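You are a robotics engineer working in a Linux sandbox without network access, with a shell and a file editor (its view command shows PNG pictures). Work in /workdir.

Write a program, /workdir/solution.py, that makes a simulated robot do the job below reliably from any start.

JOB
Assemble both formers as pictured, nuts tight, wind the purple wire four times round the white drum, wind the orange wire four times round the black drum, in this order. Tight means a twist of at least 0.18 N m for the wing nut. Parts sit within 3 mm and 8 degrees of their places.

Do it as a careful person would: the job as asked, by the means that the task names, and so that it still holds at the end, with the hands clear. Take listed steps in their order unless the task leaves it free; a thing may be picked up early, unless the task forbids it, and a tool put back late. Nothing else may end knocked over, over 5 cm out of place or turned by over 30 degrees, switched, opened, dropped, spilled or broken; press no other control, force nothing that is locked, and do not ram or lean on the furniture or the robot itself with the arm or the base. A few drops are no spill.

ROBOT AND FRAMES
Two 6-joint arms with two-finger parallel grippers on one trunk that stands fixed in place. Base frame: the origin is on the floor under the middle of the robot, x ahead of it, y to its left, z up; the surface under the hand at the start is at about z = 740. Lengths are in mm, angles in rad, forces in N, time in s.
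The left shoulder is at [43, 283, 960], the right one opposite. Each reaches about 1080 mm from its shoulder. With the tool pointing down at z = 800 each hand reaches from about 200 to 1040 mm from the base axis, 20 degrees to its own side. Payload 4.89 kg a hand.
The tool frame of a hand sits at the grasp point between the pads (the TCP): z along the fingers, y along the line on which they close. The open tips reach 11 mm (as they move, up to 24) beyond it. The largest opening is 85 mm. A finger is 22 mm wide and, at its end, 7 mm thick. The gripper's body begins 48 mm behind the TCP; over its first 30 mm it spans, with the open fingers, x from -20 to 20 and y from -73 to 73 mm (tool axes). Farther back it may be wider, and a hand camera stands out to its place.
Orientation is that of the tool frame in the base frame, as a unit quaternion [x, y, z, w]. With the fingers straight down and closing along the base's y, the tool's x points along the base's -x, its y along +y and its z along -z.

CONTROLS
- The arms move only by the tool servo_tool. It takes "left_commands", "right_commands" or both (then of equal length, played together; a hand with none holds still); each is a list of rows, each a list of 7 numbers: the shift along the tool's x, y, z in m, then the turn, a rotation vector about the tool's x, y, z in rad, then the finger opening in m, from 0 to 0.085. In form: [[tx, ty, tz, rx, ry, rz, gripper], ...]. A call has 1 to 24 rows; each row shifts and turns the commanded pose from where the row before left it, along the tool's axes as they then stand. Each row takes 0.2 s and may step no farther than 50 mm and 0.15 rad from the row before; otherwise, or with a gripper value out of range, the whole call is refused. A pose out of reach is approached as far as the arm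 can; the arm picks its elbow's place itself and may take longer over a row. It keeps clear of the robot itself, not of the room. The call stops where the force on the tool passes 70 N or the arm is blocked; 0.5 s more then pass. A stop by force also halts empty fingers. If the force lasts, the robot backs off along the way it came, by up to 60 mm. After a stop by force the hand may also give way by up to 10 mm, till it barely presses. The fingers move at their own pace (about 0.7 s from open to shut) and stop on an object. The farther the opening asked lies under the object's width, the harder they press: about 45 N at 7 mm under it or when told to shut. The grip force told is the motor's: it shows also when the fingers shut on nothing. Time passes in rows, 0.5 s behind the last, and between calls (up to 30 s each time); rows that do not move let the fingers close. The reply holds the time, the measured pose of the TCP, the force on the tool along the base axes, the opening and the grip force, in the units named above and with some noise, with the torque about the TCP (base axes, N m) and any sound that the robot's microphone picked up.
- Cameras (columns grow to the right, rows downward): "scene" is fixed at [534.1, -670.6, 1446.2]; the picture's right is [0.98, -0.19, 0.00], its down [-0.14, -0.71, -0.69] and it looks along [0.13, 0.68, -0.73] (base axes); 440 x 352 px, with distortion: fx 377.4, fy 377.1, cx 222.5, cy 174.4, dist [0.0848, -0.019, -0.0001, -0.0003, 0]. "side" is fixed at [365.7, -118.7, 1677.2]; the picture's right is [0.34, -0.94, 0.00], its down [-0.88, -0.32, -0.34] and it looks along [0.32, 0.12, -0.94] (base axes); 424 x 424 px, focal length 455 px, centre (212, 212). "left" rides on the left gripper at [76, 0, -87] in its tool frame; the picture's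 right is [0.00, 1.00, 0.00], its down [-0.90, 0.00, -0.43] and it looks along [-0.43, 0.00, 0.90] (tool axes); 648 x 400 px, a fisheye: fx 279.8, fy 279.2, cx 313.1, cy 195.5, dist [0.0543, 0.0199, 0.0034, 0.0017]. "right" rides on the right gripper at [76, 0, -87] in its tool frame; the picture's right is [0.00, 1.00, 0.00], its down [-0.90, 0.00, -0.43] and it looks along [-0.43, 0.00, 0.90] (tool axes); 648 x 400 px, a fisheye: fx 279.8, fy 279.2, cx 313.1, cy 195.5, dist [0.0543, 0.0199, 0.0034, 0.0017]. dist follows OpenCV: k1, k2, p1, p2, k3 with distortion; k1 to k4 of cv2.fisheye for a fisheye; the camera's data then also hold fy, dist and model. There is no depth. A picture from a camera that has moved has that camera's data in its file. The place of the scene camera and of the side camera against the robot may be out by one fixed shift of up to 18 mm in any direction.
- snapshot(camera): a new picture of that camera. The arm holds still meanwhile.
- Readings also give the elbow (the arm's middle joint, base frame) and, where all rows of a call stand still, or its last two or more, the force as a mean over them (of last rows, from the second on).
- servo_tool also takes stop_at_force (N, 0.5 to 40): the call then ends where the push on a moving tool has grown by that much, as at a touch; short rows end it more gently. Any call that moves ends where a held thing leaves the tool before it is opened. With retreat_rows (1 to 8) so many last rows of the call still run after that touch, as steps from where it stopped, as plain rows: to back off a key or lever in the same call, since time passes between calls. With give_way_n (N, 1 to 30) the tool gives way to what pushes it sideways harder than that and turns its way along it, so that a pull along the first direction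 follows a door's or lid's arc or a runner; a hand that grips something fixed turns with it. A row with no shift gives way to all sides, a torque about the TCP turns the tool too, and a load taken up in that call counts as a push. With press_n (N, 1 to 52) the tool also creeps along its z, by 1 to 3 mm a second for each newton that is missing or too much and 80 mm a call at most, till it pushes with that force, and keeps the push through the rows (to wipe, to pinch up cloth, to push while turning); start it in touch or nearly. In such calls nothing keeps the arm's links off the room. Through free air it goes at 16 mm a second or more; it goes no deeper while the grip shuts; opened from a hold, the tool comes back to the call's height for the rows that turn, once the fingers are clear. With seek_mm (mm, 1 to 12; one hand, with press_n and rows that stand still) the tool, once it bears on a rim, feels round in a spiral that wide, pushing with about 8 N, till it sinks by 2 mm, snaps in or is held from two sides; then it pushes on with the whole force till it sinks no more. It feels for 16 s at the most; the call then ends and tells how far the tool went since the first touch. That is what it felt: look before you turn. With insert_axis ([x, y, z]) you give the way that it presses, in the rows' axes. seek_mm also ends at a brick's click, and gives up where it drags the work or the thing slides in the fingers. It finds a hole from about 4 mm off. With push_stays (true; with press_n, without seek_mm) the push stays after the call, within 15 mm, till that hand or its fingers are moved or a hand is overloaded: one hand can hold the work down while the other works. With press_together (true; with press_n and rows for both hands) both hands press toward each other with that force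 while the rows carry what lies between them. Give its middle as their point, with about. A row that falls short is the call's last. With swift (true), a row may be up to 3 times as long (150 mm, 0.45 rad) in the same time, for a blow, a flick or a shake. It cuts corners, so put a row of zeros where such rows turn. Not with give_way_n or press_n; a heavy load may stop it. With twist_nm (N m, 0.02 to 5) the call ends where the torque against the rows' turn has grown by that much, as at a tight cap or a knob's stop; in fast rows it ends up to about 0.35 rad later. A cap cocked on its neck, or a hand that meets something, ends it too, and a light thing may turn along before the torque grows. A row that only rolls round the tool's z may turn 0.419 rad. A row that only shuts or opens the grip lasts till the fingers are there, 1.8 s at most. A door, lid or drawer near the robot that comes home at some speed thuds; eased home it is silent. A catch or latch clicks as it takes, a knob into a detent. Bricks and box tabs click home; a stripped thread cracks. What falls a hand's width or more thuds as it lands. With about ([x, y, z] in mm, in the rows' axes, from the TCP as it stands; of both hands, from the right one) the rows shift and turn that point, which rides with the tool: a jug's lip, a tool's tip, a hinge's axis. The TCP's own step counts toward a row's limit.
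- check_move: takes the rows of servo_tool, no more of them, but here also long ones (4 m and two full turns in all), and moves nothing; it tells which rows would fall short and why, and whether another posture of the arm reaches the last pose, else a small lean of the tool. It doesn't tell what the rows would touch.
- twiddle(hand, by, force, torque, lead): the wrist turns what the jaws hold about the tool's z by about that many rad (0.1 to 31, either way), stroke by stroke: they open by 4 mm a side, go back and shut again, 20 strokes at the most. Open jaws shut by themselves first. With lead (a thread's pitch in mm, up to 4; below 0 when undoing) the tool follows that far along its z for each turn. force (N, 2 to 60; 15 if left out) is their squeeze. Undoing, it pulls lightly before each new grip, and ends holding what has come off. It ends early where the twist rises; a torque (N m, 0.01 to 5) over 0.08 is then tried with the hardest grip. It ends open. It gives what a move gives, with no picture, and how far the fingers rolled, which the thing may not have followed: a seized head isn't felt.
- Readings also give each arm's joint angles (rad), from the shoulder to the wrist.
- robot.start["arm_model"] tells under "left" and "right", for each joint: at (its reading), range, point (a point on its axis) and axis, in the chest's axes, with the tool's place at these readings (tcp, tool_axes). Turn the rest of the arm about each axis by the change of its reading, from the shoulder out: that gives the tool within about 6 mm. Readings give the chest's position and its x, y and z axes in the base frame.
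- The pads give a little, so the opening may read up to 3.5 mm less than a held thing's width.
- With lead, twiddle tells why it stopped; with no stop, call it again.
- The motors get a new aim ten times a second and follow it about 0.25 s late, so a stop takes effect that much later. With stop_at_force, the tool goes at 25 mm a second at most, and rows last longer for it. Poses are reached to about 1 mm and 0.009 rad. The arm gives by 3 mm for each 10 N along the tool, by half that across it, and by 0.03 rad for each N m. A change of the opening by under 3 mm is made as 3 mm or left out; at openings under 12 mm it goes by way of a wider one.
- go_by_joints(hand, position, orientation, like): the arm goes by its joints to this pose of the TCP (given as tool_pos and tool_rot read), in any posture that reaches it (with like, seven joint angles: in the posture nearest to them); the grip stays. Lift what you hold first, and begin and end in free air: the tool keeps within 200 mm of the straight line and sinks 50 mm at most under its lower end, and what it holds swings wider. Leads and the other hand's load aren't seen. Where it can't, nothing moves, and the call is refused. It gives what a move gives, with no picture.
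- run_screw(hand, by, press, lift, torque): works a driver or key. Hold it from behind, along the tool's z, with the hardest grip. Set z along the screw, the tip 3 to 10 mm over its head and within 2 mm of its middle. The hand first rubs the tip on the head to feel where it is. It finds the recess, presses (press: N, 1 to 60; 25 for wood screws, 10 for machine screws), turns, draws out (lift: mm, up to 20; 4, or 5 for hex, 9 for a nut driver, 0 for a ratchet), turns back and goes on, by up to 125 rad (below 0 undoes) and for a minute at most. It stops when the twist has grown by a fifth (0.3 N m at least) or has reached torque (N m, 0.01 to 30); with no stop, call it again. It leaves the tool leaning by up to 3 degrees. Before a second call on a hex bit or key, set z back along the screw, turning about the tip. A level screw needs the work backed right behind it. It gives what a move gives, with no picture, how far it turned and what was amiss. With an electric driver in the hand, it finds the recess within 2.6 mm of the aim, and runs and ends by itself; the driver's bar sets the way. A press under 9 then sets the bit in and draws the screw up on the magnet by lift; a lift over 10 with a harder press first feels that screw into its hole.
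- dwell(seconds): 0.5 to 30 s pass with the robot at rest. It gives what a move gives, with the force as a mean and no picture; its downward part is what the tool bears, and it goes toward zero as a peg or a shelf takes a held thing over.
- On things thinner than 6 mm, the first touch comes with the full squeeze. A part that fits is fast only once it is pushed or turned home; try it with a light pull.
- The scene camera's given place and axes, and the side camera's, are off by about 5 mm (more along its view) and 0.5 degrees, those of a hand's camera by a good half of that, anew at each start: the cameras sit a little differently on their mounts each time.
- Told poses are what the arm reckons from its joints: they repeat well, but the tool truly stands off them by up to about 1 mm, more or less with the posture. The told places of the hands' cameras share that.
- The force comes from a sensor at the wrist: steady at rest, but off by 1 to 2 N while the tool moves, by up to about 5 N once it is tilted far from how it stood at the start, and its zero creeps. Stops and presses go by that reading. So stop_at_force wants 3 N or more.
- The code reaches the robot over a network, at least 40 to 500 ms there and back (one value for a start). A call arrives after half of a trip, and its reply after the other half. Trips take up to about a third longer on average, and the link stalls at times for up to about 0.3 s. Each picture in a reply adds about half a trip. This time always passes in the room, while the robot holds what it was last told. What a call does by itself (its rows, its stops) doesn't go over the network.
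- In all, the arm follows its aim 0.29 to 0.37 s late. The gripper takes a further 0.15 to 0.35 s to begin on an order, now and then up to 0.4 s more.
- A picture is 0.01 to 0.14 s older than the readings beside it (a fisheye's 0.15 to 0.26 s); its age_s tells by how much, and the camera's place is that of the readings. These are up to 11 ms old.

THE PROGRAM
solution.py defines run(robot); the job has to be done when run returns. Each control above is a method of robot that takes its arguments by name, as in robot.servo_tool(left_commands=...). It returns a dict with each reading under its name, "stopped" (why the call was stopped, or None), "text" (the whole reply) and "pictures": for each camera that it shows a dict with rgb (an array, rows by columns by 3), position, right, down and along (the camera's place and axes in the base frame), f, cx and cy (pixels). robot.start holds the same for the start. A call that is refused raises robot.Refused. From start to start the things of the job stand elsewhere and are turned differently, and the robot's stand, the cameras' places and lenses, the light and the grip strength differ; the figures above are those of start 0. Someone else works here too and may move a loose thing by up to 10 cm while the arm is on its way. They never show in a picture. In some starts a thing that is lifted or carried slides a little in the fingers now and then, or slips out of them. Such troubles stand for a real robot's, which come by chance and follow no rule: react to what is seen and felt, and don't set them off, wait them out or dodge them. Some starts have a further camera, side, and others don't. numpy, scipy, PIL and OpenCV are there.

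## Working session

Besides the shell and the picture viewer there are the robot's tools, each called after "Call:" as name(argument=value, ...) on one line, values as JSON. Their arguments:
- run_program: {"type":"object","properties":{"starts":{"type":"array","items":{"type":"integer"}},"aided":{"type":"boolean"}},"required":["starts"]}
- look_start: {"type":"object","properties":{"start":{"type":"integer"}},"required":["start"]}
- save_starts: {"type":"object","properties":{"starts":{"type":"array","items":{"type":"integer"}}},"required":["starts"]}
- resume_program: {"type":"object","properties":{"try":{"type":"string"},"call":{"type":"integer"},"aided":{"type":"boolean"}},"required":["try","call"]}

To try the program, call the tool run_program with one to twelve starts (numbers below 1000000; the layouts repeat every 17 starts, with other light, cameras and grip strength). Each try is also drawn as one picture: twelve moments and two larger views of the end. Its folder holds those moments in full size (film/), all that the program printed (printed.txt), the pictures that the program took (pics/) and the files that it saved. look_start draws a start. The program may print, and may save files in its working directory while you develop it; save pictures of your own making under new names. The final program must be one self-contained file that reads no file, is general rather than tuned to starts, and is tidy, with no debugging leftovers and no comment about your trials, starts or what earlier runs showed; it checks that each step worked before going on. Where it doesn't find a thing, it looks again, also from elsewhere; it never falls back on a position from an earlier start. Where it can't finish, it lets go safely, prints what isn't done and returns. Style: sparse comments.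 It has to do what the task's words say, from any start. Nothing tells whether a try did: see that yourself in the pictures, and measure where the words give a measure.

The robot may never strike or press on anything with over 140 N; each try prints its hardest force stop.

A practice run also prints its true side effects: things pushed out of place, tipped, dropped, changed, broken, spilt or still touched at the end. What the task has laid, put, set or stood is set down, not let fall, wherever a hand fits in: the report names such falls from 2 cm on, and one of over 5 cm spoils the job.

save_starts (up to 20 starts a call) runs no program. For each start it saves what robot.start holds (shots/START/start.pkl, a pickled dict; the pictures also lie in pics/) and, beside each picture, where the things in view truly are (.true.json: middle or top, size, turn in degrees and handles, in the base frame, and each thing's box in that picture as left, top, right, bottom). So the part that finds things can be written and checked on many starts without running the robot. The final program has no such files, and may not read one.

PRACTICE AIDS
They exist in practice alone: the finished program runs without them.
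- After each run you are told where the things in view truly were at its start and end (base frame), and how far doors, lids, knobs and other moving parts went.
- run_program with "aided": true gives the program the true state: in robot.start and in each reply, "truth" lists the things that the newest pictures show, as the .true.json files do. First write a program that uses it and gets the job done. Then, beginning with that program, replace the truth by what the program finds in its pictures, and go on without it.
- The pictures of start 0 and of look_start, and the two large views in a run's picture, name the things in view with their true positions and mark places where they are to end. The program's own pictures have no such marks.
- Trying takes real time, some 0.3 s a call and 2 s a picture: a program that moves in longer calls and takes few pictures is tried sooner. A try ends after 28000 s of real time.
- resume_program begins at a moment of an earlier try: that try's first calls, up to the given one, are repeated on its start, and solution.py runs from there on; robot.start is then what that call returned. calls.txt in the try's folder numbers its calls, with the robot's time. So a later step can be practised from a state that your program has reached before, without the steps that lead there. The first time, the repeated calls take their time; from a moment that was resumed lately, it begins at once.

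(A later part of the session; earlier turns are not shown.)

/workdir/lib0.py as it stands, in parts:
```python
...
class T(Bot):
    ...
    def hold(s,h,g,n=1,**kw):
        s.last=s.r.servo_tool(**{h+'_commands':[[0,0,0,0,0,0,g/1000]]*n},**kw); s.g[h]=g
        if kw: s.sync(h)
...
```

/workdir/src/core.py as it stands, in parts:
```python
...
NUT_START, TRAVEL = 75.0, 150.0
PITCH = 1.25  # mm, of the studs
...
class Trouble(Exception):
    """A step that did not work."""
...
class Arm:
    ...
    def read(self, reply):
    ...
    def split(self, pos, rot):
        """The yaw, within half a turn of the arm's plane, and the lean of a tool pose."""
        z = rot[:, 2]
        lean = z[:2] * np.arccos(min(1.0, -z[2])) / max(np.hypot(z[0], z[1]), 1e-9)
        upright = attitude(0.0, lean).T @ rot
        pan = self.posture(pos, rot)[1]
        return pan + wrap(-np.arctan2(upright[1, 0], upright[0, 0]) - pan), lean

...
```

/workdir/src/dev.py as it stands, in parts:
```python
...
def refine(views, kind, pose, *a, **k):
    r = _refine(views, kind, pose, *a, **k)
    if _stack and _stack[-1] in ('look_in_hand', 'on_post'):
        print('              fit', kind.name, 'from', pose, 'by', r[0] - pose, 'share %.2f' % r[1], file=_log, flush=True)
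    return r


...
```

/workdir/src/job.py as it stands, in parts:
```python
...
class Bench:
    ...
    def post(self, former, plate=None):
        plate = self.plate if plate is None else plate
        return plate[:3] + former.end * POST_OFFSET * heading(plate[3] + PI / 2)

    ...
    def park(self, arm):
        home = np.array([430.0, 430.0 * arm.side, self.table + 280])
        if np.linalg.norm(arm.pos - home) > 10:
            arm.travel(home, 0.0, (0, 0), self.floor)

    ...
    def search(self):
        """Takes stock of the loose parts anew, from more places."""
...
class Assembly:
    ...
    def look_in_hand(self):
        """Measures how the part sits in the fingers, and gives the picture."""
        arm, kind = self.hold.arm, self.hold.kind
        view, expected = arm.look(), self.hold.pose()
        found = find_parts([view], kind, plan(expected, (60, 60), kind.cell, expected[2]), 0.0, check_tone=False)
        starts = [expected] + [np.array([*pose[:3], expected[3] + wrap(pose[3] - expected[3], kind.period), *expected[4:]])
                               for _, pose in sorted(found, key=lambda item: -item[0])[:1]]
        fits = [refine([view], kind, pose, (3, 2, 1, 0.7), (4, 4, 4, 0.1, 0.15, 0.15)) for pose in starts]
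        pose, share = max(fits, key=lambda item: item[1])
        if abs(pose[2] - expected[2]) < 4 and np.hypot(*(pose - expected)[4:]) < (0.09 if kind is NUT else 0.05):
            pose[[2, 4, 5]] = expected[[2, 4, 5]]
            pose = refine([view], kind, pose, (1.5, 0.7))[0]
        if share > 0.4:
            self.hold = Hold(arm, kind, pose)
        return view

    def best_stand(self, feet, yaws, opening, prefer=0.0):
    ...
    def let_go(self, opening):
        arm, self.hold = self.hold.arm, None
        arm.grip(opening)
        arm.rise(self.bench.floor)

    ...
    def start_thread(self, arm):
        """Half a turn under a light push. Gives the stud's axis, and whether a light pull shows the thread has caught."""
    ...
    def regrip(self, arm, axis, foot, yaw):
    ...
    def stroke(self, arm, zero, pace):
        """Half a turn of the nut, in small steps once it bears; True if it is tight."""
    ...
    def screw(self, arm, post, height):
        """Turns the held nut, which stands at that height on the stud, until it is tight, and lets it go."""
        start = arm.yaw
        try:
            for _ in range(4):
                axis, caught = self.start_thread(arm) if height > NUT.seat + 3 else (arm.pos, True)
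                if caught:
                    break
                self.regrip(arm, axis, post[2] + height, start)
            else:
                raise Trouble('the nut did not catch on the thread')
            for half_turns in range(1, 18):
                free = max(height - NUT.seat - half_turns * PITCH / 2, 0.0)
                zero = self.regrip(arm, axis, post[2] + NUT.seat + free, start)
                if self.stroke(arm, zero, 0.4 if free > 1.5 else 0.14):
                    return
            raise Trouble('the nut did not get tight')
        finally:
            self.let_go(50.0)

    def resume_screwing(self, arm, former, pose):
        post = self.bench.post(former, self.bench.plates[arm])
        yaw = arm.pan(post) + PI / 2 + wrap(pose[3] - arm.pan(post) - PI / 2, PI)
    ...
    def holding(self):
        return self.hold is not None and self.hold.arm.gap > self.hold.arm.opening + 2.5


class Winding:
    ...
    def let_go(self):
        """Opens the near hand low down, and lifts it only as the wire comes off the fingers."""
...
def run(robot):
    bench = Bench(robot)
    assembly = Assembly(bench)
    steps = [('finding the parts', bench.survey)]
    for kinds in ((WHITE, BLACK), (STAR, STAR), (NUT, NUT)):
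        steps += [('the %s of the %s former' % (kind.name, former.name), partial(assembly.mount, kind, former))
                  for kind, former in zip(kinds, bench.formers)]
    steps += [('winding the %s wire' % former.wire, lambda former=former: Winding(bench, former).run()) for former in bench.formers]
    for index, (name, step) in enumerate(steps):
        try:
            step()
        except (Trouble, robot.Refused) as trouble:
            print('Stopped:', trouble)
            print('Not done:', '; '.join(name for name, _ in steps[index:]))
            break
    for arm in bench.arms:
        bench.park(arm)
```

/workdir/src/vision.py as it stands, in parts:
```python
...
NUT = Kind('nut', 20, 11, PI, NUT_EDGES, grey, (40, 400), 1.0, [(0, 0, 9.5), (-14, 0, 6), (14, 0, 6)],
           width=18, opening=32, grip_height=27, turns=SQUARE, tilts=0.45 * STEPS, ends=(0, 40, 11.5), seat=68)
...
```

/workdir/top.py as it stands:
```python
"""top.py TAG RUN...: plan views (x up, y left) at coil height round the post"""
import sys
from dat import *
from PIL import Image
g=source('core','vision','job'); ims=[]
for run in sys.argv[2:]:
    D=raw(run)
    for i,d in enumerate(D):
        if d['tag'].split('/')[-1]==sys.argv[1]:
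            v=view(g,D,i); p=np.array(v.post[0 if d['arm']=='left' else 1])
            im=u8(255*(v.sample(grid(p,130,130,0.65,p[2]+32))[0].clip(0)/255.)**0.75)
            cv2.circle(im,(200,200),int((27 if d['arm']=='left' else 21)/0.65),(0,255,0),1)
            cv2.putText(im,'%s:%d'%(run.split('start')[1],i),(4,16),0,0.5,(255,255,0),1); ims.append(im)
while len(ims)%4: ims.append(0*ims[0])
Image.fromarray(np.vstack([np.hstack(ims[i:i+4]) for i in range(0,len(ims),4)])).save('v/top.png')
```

```bash
cd /workdir && python t32.py | cut -c1-210
```

```text
034_start18 foot -40.6 seek 1 F [ 0.2 -0.1] about -0.1 moved [-0.3  0.  -0.7] F [-1.4  0.3  3.5] [' True'] [ 0.11 -1.1 1.53 0.02 -0.03 -0.01] 0.73
034_start18 foot -48.1 seek 0 F [-0.3 -0.1] about -0.5 moved [-0.3  2.3 -0.7] F [-2.6  4.3  3.9] [' True'] [ 0.34 -0.83 0. 0. 0. 0. ] 0.77
034_start20 foot -47.7 seek 0 F [1.1 3.2] about -0.9 moved [-0.2 -0.6 -0.7] F [-0.9 -4.5  4.3] [' True'] [ 0.29 1.09 -0.85 0. -0. -0.05] 0.84
034_start20 foot -47.4 seek 1 F [-0.7  0.5] about -1.7 moved [-0.3  1.7 -0.9] F [ 0.7 -2.9  4.7] [' True'] [-0.46 1.59 -1.42 0. 0.01 -0.05] 0.91
034_start22 foot -39.1 seek 1 F [ 0.5 -0.2] about -2.1 moved [ 1.7  2.1 -0.6] F [ 1.7 -5.7  2.5] [' True'] [ 0.16 0.91 -0.44 -0. 0. -0.05] 0.92
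034_start22 foot -46.8 seek 1 F [0.5 0.4] about -1.4 moved [ 0.  -1.1 -0.7] F [ 0.1 -8.5  4. ] [' True'] [-0.33 1.35 -1.18 0.01 -0.01 -0.05] 0.84
034_start24 foot -48.5 seek 0 F [1.2 0. ] about -0.9 moved [ 0.   0.4 -0.6] F [-0.1 -2.   4.3] [' True'] [-0.23 -0.17 0. 0. 0. 0. ] 0.67
034_start25 foot -47.8 seek 0 F [-0.1  0.8] about -1.3 moved [-0.6 -0.4 -0.7] F [-4.2 -4.2  4. ] [' True'] [ 0.27 0.79 -0.27 0. -0.01 -0.05] 0.80
034_start25 foot -39.1 seek 0 F [ 0.  -0.2] about -1.2 moved [-0.9  1.7 -0.8] F [-3.4 -4.9  3.8] [' True'] [ 0.23 -0.65 0. -0. 0. 0. ] 0.74
034_start26 foot -49.6 seek 0 F [-0.9  0.7] about -0.9 moved [ 0.   0.8 -0.7] F [-1.2 -1.9  3.3] [' True'] [-0.31 -0.29 0. 0.01 0. 0. ] 0.74
034_start26 foot -48.0 seek 1 F [-1.4  0.3] about -1.8 moved [-0.7  1.9 -2.1] F [-2.9 -3.9  4.8] [' True'] [-0.47 2.1 -2.18 0. -0. -0.05] 0.91
034_start27 foot -46.7 seek 1 F [-0.4 -0.3] about -2.6 moved [ 0.4  1.1 -1. ] F [ -2.3 -10.3   3.7] [' True'] [ 0.28 1.12 -0.74 -0. -0.01 0.05] 0.86
034_start28 foot -48.3 seek 1 F [ 0.7 -0.5] about -3.0 moved [ 0.1  2.1 -0.8] F [ -3.  -11.    3.5] [' True'] [ 0.51 1.39 -1.08 -0. -0.01 -0.06] 0.86
034_start28 foot -37.9 seek 1 F [1.2 0.7] about -2.5 moved [-0.1  0.7 -0.9] F [  1.1 -10.4   4.7] [' True'] [-0.42 1.8 -1.73 0. -0. -0.05] 0.86
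034_start29 foot -47.2 seek 0 F [-0.1  0.5] about -1.2 moved [-1.6 -0.9 -0.7] F [-2.6 -4.1  2.4] [' True'] [ 0.44 0.42 0.03 -0. 0.02 0.05] 0.83
034_start29 foot -47.9 seek 0 F [0.3 0.3] about -0.6 moved [ 0.1  0.  -0.5] F [ 0.  -2.8  3.8] [' True'] [ 0.42 -0.96 0. -0. 0. 0. ] 0.72
034_start30 foot -41.4 seek 1 F [0.  0.6] about 0.7 moved [-0.4 -2.2 -0.8] F [-0.9 -0.9  4.3] [' True'] [ 0.56 1.08 -0.95 -0. 0.02 0.05] 0.77
034_start30 foot -48.6 seek 0 F [1.  0.5] about -1.6 moved [ 0.1  0.1 -0.7] F [ 3.4 -5.8  4.5] [' True'] [-0.47 1.53 -1.45 -0. 0. -0.05] 0.88
034_start31 foot -47.5 seek 1 F [0.  0.4] about -2.1 moved [ 0.3  2.5 -0.7] F [-3.4 -1.9  4.4] [' True'] [ 0.43 0.85 -0.39 -0. -0.01 -0.05] 0.78
034_start31 foot -46.6 seek 0 F [0.3 0.6] about -1.0 moved [-0.2  0.  -0.7] F [ 0.5 -3.3  5.2] [' True'] [ 0.14 0.98 -0.66 -0. -0.01 -0.04] 0.85
034_start32 foot -41.4 seek 1 F [-0.8  0.9] about -1.6 moved [ 0.1  1.5 -1.1] F [-1.9 -2.6  6.1] ['False', ' True'] [ 0.35 1.53 -1.32 -0. -0. 0.05] 0.80
034_start32 foot -47.4 seek 0 F [-0.2  0.7] about -1.7 moved [-1.  -0.1 -0.8] F [ 1.1 -7.8  3.4] [' True'] [-0.12 1.12 -0.9 0. -0.01 -0.04] 0.86
036_start18 foot -39.3 seek 1 F [-0.9  0.4] about -0.8 moved [ 0.7  0.4 -1.1] F [-0.3 -1.6  5.4] ['False', ' True'] [ 0.24 1.41 -1.09 0. -0.01 0.05] 0.95
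036_start18 foot -48.0 seek 0 F [-0.2 -0.5] about 1.7 moved [ 1.8 -4.8 -0.9] F [ 0.2 -4.1  2.7] [' True'] [-0.36 0.68 -0.25 0. -0.01 0.04] 0.81
036_start20 foot -40.6 seek 1 F [ 0.  -0.1] about -0.9 moved [-0.7 -0.1 -0.9] F [-3.9 -4.4  5.1] [' True'] [ 0.72 1.39 -1.25 -0. -0.02 -0.05] 0.76
036_start20 foot -49.9 seek 1 F [-0.7  0.3] about -0.8 moved [ 1.3 -1.8 -1. ] F [ 0.8 -8.5  6.6] [' True'] [-0.23 1.25 -1.14 0. 0. -0.04] 0.89
036_start24 foot -47.4 seek 0 F [0.9 0.5] about -1.2 moved [ 1.1  1.9 -0.6] F [1.7 0.6 5.5] [' True'] [-0.29 -0.5 0. 0. 0. 0. ] 0.63
037_start23 foot 75.4 seek 1 F [ 0.  -0.6] about -0.7 moved [-0.4 -2.6 -0.6] F [ 0.3 -9.6  4.1] [' True'] [ 0.53 1.34 -1.18 -0. -0.01 -0.05] 0.79
037_start27 foot 74.9 seek 1 F [ 0.  -0.3] about -1.2 moved [-1.1 -1.6 -0.7] F [ -3.8 -10.    4.7] [' True'] [ 0.27 0.58 -0.15 0. 0.01 0.04] 0.80
037_start27 foot 75.6 seek 0 F [ 0.4 -0.8] about -0.1 moved [ 0.2 -0.8 -0.7] F [-1.4 -5.8  6.1] [' True'] [ 0.48 -1.08 0. -0. 0. 0. ] 0.77
040_start35 foot 76.0 seek 0 F [ 0.1 -0.2] about -1.0 moved [ 0.4  1.2 -0.4] F [-0.7  0.7  5.1] [' True'] [ 0. -0.49 0. 0. 0. 0. ] 0.73
040_start35 foot 71.9 seek 1 F [0.5 1.1] about -1.4 moved [ 0.8 -0.3 -1.8] F [ 5.  -7.4  1.6] [' True'] [-0.5 1.25 -1.07 0. 0.01 -0.05] 0.95
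040_start37 foot 78.5 seek 0 F [-0.5  1.1] about -2.0 moved [1.2 3.  3.5] F [-0.1 -0.1  6.5] ['False', 'False'] [ 0.25 1.13 -1.04 0. 0. -0.04] 0.80
040_start37 foot 73.8 seek 1 F [0.3 0.3] about -1.2 moved [ 0.1  0.3 -0.6] F [-2.4 -4.1  4.1] [' True'] [-0.13 -0.55 0. 0. 0. 0. ] 0.83
040_start37 foot 75.0 seek 0 F [-0.1  0.1] about -0.8 moved [-1.1 -0.7 -0.7] F [-1.7 -3.7  3.4] [' True'] [-0.32 -0.76 0. 0. 0. 0. ] 0.57
040_start39 foot 74.6 seek 1 F [-0.3 -0.2] about -2.7 moved [ 0.1 -0.1 -1.5] F [ -4.5 -14.1   4.5] [' True'] [ 0.63 2.26 -2.53 0.02 -0.01 -0.06] 0.71
040_start39 foot 75.3 seek 0 F [ 0.1 -0.2] about -0.5 moved [ 0.6 -0.8 -0.6] F [-0.4 -5.6  4.4] [' True'] [ 0.12 -0.45 0. -0. 0. 0. ] 0.86
040_start48 foot 75.0 seek 1 F [0.  0.9] about -1.0 moved [ 0.2 -1.8 -0.8] F [ 0.6 -7.7  2.1] [' True'] [ 0.47 -0.03 0.65 -0. -0.03 -0.05] 0.66
040_start48 foot 75.4 seek 0 F [-0.6  0.4] about -0.7 moved [-0.3  0.5 -0.7] F [-5.4 -2.   4.6] [' True'] [-0.06 -0.91 0. -0. 0. 0. ] 0.88
```

```bash
cd /workdir && python - <<'E'
s=open('src/job.py').read()
def rep(a,b):
    global s
    assert s.count(a)==1,(s.count(a),a)
    s=s.replace(a,b)
rep("""            pose = refine([view], kind, pose, (1.5, 0.7))[0]
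        if share > 0.4:
""","""            pose = refine([view], kind, pose, (1.5, 0.7))[0]
            if kind is NUT and np.linalg.norm(pose - expected) < 2.5:
                pose = (pose + expected) / 2
        if share > 0.4:
""")
rep("""        start = arm.yaw
        try:
            for _ in range(4):
                axis, caught = self.start_thread(arm) if height > NUT.seat + 3 else (arm.pos, True)
                if caught:
                    break
                self.regrip(arm, axis, post[2] + height, start)
            else:
                raise Trouble('the nut did not catch on the thread')
            for half_turns in range(1, 18):
                free = max(height - NUT.seat - half_turns * PITCH / 2, 0.0)
                zero = self.regrip(arm, axis, post[2] + NUT.seat + free, start)
                if self.stroke(arm, zero, 0.4 if free > 1.5 else 0.14):
                    return
            raise Trouble('the nut did not get tight')
        finally:
            self.let_go(50.0)
""","""        start = arm.yaw
        for _ in range(4):
            axis, caught = self.start_thread(arm) if height > NUT.seat + 3 else (arm.pos, True)
            if caught:
                break
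            if self.hold.pose()[2] > post[2] + NUT_START + 2.5:
                raise Trouble('the nut sits askew on the stud')
            self.regrip(arm, axis, post[2] + height, start)
        else:
            raise Trouble('the nut did not catch on the thread')
        try:
            for half_turns in range(1, 18):
                free = max(height - NUT.seat - half_turns * PITCH / 2, 0.0)
                zero = self.regrip(arm, axis, post[2] + NUT.seat + free, start)
                if self.stroke(arm, zero, 0.4 if free > 1.5 else 0.14):
                    return
            raise Trouble('the nut did not get tight')
        finally:
            self.let_go(50.0)
""")
open('src/job.py','w').write(s)
E
sed -n 300,345p runs/040_start37/log.txt | cut -c1-220
```

```text
              fit nut from [677.25  31.9  829.33   1.71   0.     0.  ] by [-0.65 -1.14  0.    0.01  0.    0.  ] share 0.21
              fit nut from [703.25  84.9  829.33   1.31   0.     0.  ] by [ 1.59  1.   -1.04  0.    0.   -0.04] share 0.80
              fit nut from [704.59  84.76 829.33   1.31   0.     0.  ] by [ 0.25  1.13 -1.04  0.    0.   -0.04] share 0.80
 240.1       < look_in_hand = view
 241.6          #136 l servo1  -> [703.   85.4 858.3] gap 18.0 F [-0.7 -0.3 -0.5] tz 0.00  
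 241.6     < over_post = [703.67  85.17 739.46]
 241.6     > slide_on(814.46)
 243.1          #137 l servo5 {'stop_at_force': 5.0} -> [703.1  85.6 845.4] gap 18.0 F [-0.5  1.1 -0.1] tz -0.02 stopped in row 5 (left hand): the force on the tool changed by as much 
 243.1     < slide_on = True
 243.1     > screw(left, [703.67  85.17 739.46], 75.00)
 243.1       > start_thread(left)
 248.6          #138 l servo24 {'about': [np.float64(-2.005144282375207), 0, 0]} -> [704.3  88.6 848.9] gap 18.0 F [-0.1 -0.1  6.5] tz 0.01  
 249.8          #139 l servo2 {'stop_at_force': 6.0} -> [704.3  88.4 850.5] gap 18.0 F [-0.1 -0.3 -0.2] tz -0.02  
 250.9          #140 l servo2 {'stop_at_force': 4.0} -> [704.6  88.5 849.1] gap 18.0 F [-0.3  0.2  0.8] tz -0.01 stopped in row 2 (left hand): the force on the tool changed by as much 
 250.9       < start_thread = [[703.7   87.1  847.15], False]
 250.9       > regrip(left, [703.7   87.1  847.15], 814.46, 1.31)
 253.8          #141 l servo9  -> [704.4  88.6 849.1] gap 49.9 F [-0.3 -0.6  0.1] tz -0.01  
 254.7          #142 l servo1  -> [703.4  87.5 843.2] gap 49.9 F [0.2 0.9 0.5] tz 0.00  
 260.4          #143 l servo1  -> [699.1  88.2 843.5] gap 17.7 F [-15.2   5.    3.2] tz -0.03  
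 260.4       < regrip = 0.00
 260.4       > start_thread(left)
 266.1          #144 l servo24 {'about': [np.float64(-0.14227022084728969), 0, 0]} -> [709.   87.  846.6] gap 14.3 F [12.9 -1.3  8.6] tz 0.04  
 267.2          #145 l servo2 {'stop_at_force': 6.0} -> [708.2  86.8 849.3] gap 13.9 F [10.6 -0.7  4.7] tz 0.03  
 268.6          #146 l servo3 {'stop_at_force': 4.0} -> [709.7  86.7 848.4] gap 12.7 F [ 2.  -0.8  1.2] tz 0.01 stopped in row 3 (left hand): the force on the tool changed by as much 
 268.6       < start_thread = [[704.05  87.6  845.05], False]
 268.6       > regrip(left, [704.05  87.6  845.05], 814.46, 1.31)
 271.7          #147 l servo9  -> [708.2  86.9 847.2] gap 49.6 F [-0.5 -0.1  0.2] tz 0.01  
 272.6          #148 l servo1  -> [704.   87.7 843.2] gap 49.6 F [0.  0.1 0.6] tz 0.00  
 274.1          #149 l servo1  -> [709.5  86.4 847.6] gap 13.9 F [14.9 -4.6  4.9] tz 0.05  
 276.5          #150 l servo1  -> [710.5  86.1 848.3] gap 49.9 F [-0.5  0.1 -0.1] tz 0.00  
 276.5       ! regrip: Trouble('the nut was not found on the stud')
 276.5       > let_go(50.00)
 277.4          #151 l servo1  -> [710.5  86.1 848.3] gap 49.9 F [-0.3  0.   0. ] tz 0.00  
 278.5          #152 l servo2  -> [705.7  86.9 884.1] gap 49.9 F [-0.4  0.2  0.1] tz -0.01  
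 278.5     ! screw: Trouble('the nut was not found on the stud')
 278.5   ! put_on: Trouble('the nut was not found on the stud')
 278.5   > recover(large)
 279.5          #153 l dwell  -> [705.7  87.  884. ] gap 49.9 F [-0.2  0.   0. ] tz -0.01  
 280.7          #154 l servo2  -> [705.6  87.  888.7] gap 49.9 F [-0.6  0.1  0.1] tz -0.02  
 281.7          #155 l dwell  -> [705.6  87.  888.6] gap 49.9 F [-0.2  0.1  0.3] tz -0.02  
 281.7   > on_post(left, nut, large)
 282.6          #156 l servo1  -> [703.8  85.1 888.9] gap 49.9 F [-0.2  0.1  0.2] tz -0.01  
 283.7          #157 l dwell  -> [703.8  85.2 888.9] gap 49.9 F [-0.2  0.5  0.4] tz 0.00  
 283.7        picture 30
              fit nut from [703.56  85.21 807.46   3.07   0.     0.  ] by [-1.48  0.06 -0.3   0.05  0.    0.  ] share 0.25
              fit nut from [703.56  85.21 814.46   2.86   0.     0.  ] by [ 0.5   0.22  3.59 -0.14  0.    0.  ] share 0.28
```

```bash
cd /workdir && python - <<'E'
s=open('src/job.py').read()
def rep(a,b):
    global s
    assert s.count(a)==1,(s.count(a),a)
    s=s.replace(a,b)
rep("""    for arm in bench.arms:
        bench.park(arm)
""","""    endings = [partial(assembly.recover, bench.formers[0])] * assembly.holding()
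    for ending in endings + [partial(bench.park, arm) for arm in bench.arms]:
        try:
            ending()
        except (Trouble, robot.Refused) as trouble:
            print('The hands may not be clear:', trouble)
""")
open('src/job.py','w').write(s)
E
python mk.py && awk 'length>120{print FILENAME": "FNR": "length}' src/core.py src/vision.py src/job.py | wc -l; awk 'length>130{print FILENAME": "FNR": "length}' src/core.py src/vision.py src/job.py | wc -l
```

```text
33
6
```

Call:
run_program(starts=[51,57,61,65])

```text
start 51: the program ran to its end; ended at 976 s after 492 calls; force stops 0; side effects: none; picture: runs/043_start51/film.png
truly, at the start (base frame, mm): white drum middle [861.0, -91.0, 762.0], turned 79.0 degrees; keeper star middle [843.0, 103.0, 744.0], turned -88.0 degrees; black drum middle [856.0, 19.0, 762.0], turned -75.0 degrees; keeper star middle [838.0, -199.0, 744.0], turned 164.0 degrees; wing nut middle [629.0, -172.0, 750.0], turned 90.0 degrees; wing nut middle [558.0, -55.0, 750.0], turned 122.0 degrees; purple wire middle [659.0, 235.0, 741.0]; orange wire middle [662.0, -383.0, 741.0]
truly, at the end (base frame, mm): white drum middle [703.0, 35.0, 776.0], turned 90.0 degrees; keeper star middle [703.0, 34.0, 803.0], turned -90.0 degrees; black drum middle [703.0, -185.0, 776.0], turned -90.0 degrees; keeper star middle [702.0, -186.0, 803.0], turned -180.0 degrees; wing nut middle [703.0, -185.0, 818.0], turned -107.0 degrees; wing nut middle [703.0, 35.0, 818.0], turned -145.0 degrees; purple wire middle [715.0, 98.0, 757.0]; orange wire middle [716.0, -252.0, 754.0]
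ended at 976 s

start 57: the program ran to its end; ended at 1072 s after 531 calls; force stops 0; side effects: none; picture: runs/043_start57/film.png
truly, at the start (base frame, mm): white drum middle [960.0, -16.0, 762.0], turned 121.0 degrees; keeper star middle [952.0, 141.0, 744.0], turned 23.0 degrees; black drum middle [884.0, 44.0, 762.0], turned -174.0 degrees; keeper star middle [924.0, -126.0, 744.0], turned -56.0 degrees; wing nut middle [731.0, -7.0, 750.0], turned -67.0 degrees; wing nut middle [705.0, -127.0, 750.0], turned 18.0 degrees; purple wire middle [759.0, 285.0, 741.0]; orange wire middle [762.0, -333.0, 741.0]
truly, at the end (base frame, mm): white drum middle [803.0, 84.0, 776.0], turned -180.0 degrees; keeper star middle [803.0, 84.0, 803.0], turned 0.0 degrees; black drum middle [803.0, -136.0, 776.0], turned -180.0 degrees; keeper star middle [803.0, -135.0, 803.0], turned -90.0 degrees; wing nut middle [803.0, 85.0, 818.0], turned 39.0 degrees; wing nut middle [803.0, -135.0, 818.0], turned 73.0 degrees; purple wire middle [816.0, 149.0, 753.0]; orange wire middle [816.0, -202.0, 753.0]
ended at 1072 s

start 61: the program ran to its end; ended at 929 s after 485 calls; force stops 0; side effects: none; picture: runs/043_start61/film.png
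truly, at the start (base frame, mm): white drum middle [877.0, -371.0, 762.0], turned 25.0 degrees; keeper star middle [832.0, -123.0, 744.0], turned 108.0 degrees; black drum middle [911.0, 175.0, 762.0], turned 10.0 degrees; keeper star middle [804.0, -235.0, 744.0], turned -46.0 degrees; wing nut middle [566.0, -31.0, 750.0], turned 85.0 degrees; wing nut middle [619.0, -52.0, 750.0], turned -113.0 degrees; purple wire middle [659.0, 235.0, 741.0]; orange wire middle [662.0, -383.0, 741.0]
truly, at the end (base frame, mm): white drum middle [703.0, 35.0, 776.0], turned 0.0 degrees; keeper star middle [703.0, 35.0, 803.0], turned 90.0 degrees; black drum middle [703.0, -185.0, 776.0], turned 0.0 degrees; keeper star middle [703.0, -185.0, 803.0], turned 0.0 degrees; wing nut middle [703.0, 35.0, 818.0], turned -141.0 degrees; wing nut middle [703.0, -185.0, 818.0], turned -109.0 degrees; purple wire middle [714.0, 98.0, 756.0]; orange wire middle [716.0, -252.0, 758.0]
ended at 929 s

start 65: the program ran to its end; ended at 1066 s after 525 calls; force stops 0; side effects: none; picture: runs/043_start65/film.png
truly, at the start (base frame, mm): white drum middle [889.0, -174.0, 762.0], turned 158.0 degrees; keeper star middle [946.0, 128.0, 744.0], turned 172.0 degrees; black drum middle [917.0, 39.0, 762.0], turned -55.0 degrees; keeper star middle [948.0, -317.0, 744.0], turned -126.0 degrees; wing nut middle [681.0, -112.0, 750.0], turned -167.0 degrees; wing nut middle [700.0, -182.0, 750.0], turned 97.0 degrees; purple wire middle [759.0, 185.0, 741.0]; orange wire middle [762.0, -433.0, 741.0]
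truly, at the end (base frame, mm): white drum middle [803.0, -16.0, 776.0], turned -180.0 degrees; keeper star middle [803.0, -15.0, 803.0], turned -90.0 degrees; black drum middle [803.0, -235.0, 776.0], turned -90.0 degrees; keeper star middle [803.0, -235.0, 803.0], turned -90.0 degrees; wing nut middle [803.0, -15.0, 818.0], turned -143.0 degrees; wing nut middle [803.0, -235.0, 818.0], turned 61.0 degrees; purple wire middle [814.0, 47.0, 757.0]; orange wire middle [817.0, -302.0, 754.0]
ended at 1066 s
```

```bash
cd /workdir && python top.py top 043_start51 043_start57 043_start61 043_start65; grep -c . runs/043_*/log.txt; grep -h "Trouble" runs/043_*/log.txt | head; python t32.py 043 | cut -c1-200
```

```text
runs/043_start51/log.txt:872
runs/043_start57/log.txt:961
runs/043_start61/log.txt:866
runs/043_start65/log.txt:930
043_start51 foot 75.1 seek 0 F [0.3 1.2] about -0.5 moved [ 0.1  0.1 -0.8] F [-3.4 -0.1  5.1] [' True'] [-0.13 -0.25 0. 0. 0. 0. ] 0.80
043_start51 foot 75.7 seek 0 F [-0.6 -0.7] about -0.6 moved [-0.2  1.4 -0.5] F [ 0.6 -3.2  4.1] [' True'] [ 0.35 -1.35 0. 0. 0. 0. ] 0.84
043_start57 foot 75.6 seek 0 F [1.1 0.4] about -0.7 moved [ 0.6  0.1 -0.5] F [-1.7 -2.   4.4] [' True'] [-0.49 -1.53 0. 0. 0. 0. ] 0.76
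043_start57 foot 75.2 seek 0 F [0.5 0.1] about -0.4 moved [-0.4  0.5 -0.5] F [ 3.7 -0.7  3.7] [' True'] [ 0.23 -1.48 0. 0. 0. 0. ] 0.82
043_start61 foot 75.7 seek 0 F [-0.1  0.2] about -1.0 moved [ 0.2  1.3 -0.7] F [-1.6 -3.1  4.4] [' True'] [-0.23 -0.57 0. 0. 0. 0. ] 0.78
043_start61 foot 75.3 seek 0 F [ 0.2 -0.1] about -1.0 moved [ 0.   0.8 -0.6] F [ 0.9 -3.8  3.9] [' True'] [ 0.35 -0.75 0. -0. 0. 0. ] 0.83
043_start65 foot 75.9 seek 0 F [-0.1 -0.6] about 0.0 moved [-0.1 -0.6 -0.6] F [-3.  -0.2  5.6] ['False', ' True'] [-0.11 -0.99 0. 0.01 0. 0. ] 0.77
043_start65 foot 75.1 seek 0 F [-0.4  0.3] about -0.3 moved [-0.3  0.8 -0.3] F [0.2 0.8 4.8] [' True'] [-0.02 -0.87 0. -0. 0. 0. ] 0.83
```

View /workdir/runs/043_start51/film.png

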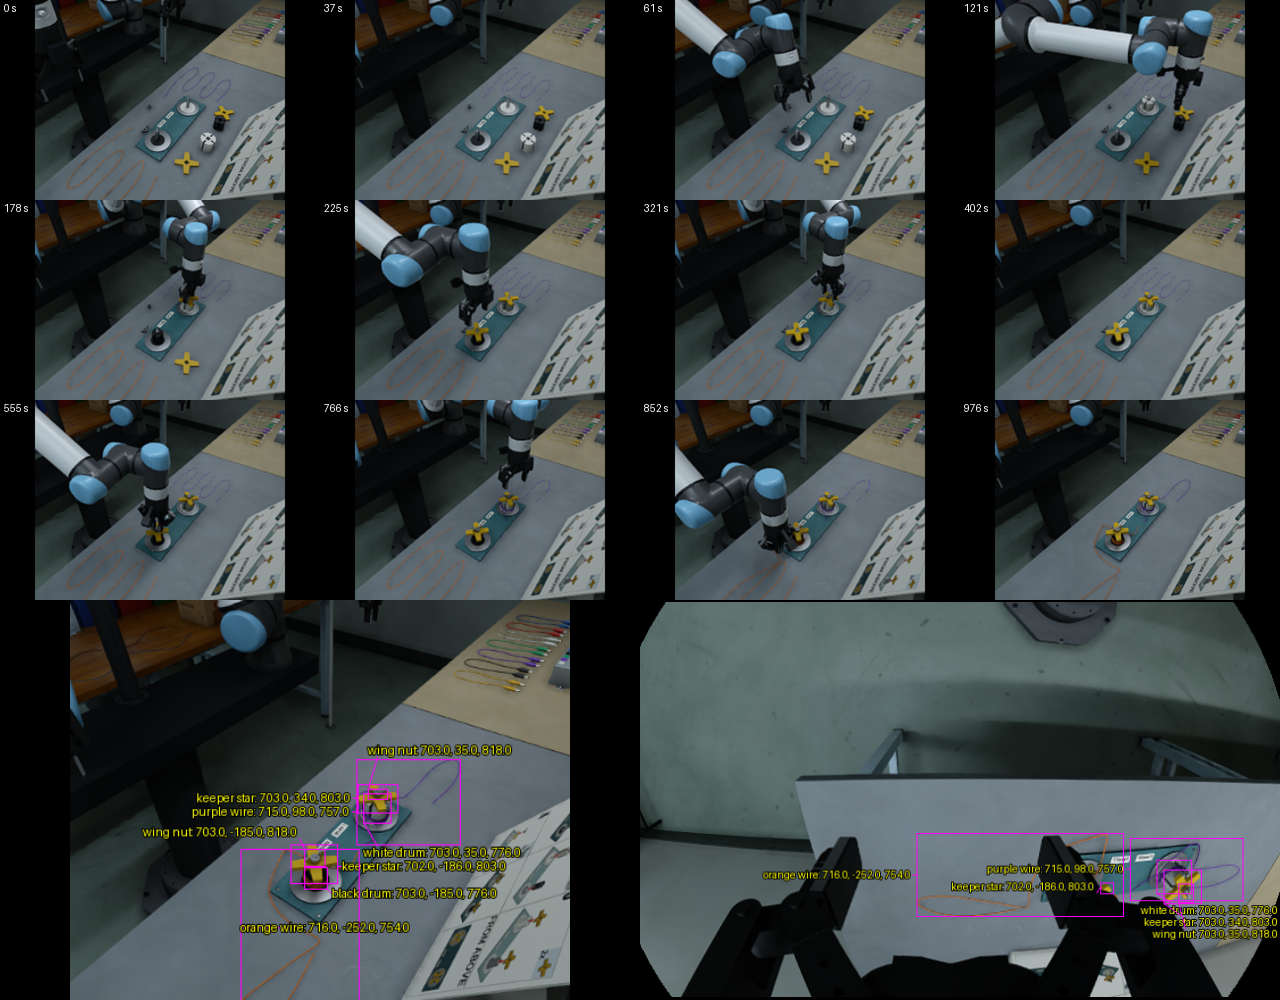

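View /workdir/v/top.png

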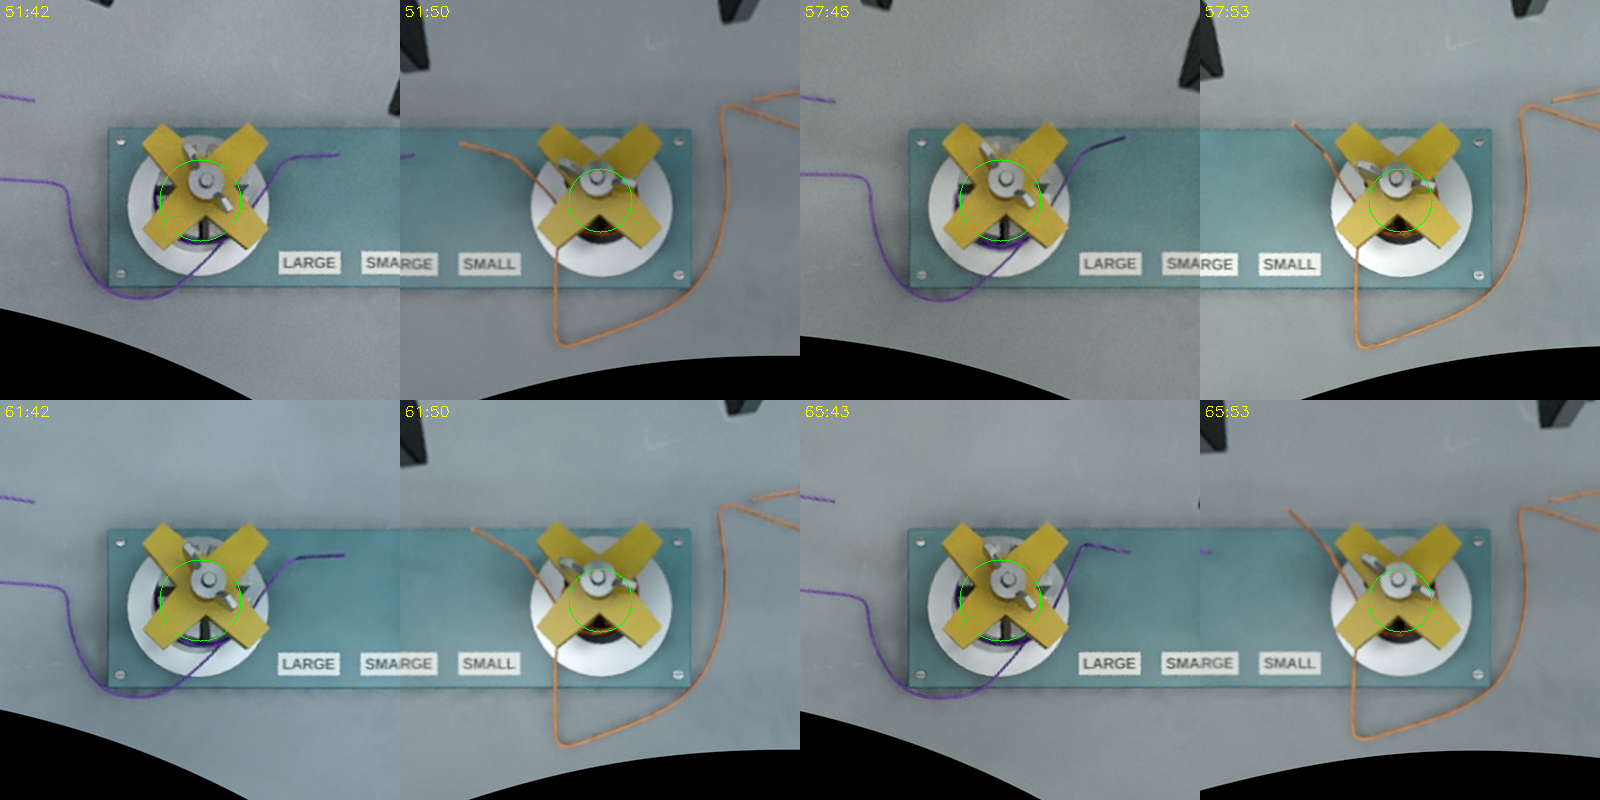

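```bash
cd /workdir && cat top.py tg.py; ls runs/043_start51 runs/043_start51/film; cat runs/043_start51/printed.txt
```

```text
"""top.py TAG RUN...: plan views (x up, y left) at coil height round the post"""
import sys
from dat import *
from PIL import Image
g=source('core','vision','job'); ims=[]
for run in sys.argv[2:]:
    D=raw(run)
    for i,d in enumerate(D):
        if d['tag'].split('/')[-1]==sys.argv[1]:
            v=view(g,D,i); p=np.array(v.post[0 if d['arm']=='left' else 1])
            im=u8(255*(v.sample(grid(p,130,130,0.65,p[2]+32))[0].clip(0)/255.)**0.75)
            cv2.circle(im,(200,200),int((27 if d['arm']=='left' else 21)/0.65),(0,255,0),1)
            cv2.putText(im,'%s:%d'%(run.split('start')[1],i),(4,16),0,0.5,(255,255,0),1); ims.append(im)
while len(ims)%4: ims.append(0*ims[0])
Image.fromarray(np.vstack([np.hstack(ims[i:i+4]) for i in range(0,len(ims),4)])).save('v/top.png')
"""tg.py TAG x0 y0 w h scale cols RUN...: crops of all pictures with that tag"""
import sys,sh,cv2,numpy as np
from PIL import Image
tag=sys.argv[1]; x0,y0,w,h=map(int,sys.argv[2:6]); sc=float(sys.argv[6]); cols=int(sys.argv[7]); ims=[]
for run in sys.argv[8:]:
    for i,d in enumerate(sh.load(run)):
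        if d['tag'].split('/')[-1]==tag:
            im=cv2.resize((255*(d['rgb'][y0:y0+h,x0:x0+w]/255.)**0.8).astype(np.uint8),None,fx=sc,fy=sc,interpolation=cv2.INTER_CUBIC)
            cv2.putText(im,'%s:%d'%(run.split('start')[1],i),(4,16),0,0.5,(255,255,0),1); ims.append(im)
while len(ims)%cols: ims.append(0*ims[0])
Image.fromarray(np.vstack([np.hstack(ims[i:i+cols]) for i in range(0,len(ims),cols)])).save('v/%s.png'%tag)
runs/043_start51:
calls.txt
film
film.png
log.txt
pics
printed.txt
shots.pkl
solution.py

runs/043_start51/film:
00_0s.png
01_37s.png
02_61s.png
03_121s.png
04_178s.png
05_225s.png
06_321s.png
07_402s.png
08_555s.png
09_766s.png
10_852s.png
11_976s.png
ended at 976 s
```

```bash
cd /workdir && python tg.py check_coil 230 130 170 150 2.3 4 043_start51 043_start57 043_start61 043_start65; for r in 51 57 61 65; do grep -n "advance\|servo[48] " runs/043_start$r/log.txt | awk '{print}' | tail -0; python - <<E
import re,numpy as np
L=open('runs/043_start$r/log.txt').read().split('\n')
on=False;out=[]
for l in L:
    if '> carry_round' in l: on=True;F=[];back=0
    if on and '#' in l: F.append(np.linalg.norm(np.array(re.search(r'F \[([^\]]*)\]',l).group(1).split(),float))); z=l; back+=' servo6 ' in l
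    if on and '> let_go' in l: on=False; out.append('max %.1f last %.1f backs %d z %s'%(max(F),F[-1],back,re.search(r'-> \[([^\]]*)\]',z).group(1)))
print($r,out)
E
done
```

```text
51 ['max 10.4 last 6.2 backs 0 z 767.5  -3.4 813.3', 'max 18.6 last 1.3 backs 1 z  767.5 -149.1  811.5']
57 ['max 10.0 last 5.8 backs 0 z 867.5  48.  811.3', 'max 23.6 last 0.7 backs 3 z 866.1 -98.3 811.7']
61 ['max 12.1 last 4.0 backs 0 z 767.1  -3.3 811.7', 'max 27.0 last 1.2 backs 1 z  766.  -150.6  812.6']
65 ['max 10.7 last 5.2 backs 0 z 867.8 -53.1 811.7', 'max 22.6 last 1.8 backs 1 z  870.4 -199.1  812.6']
```

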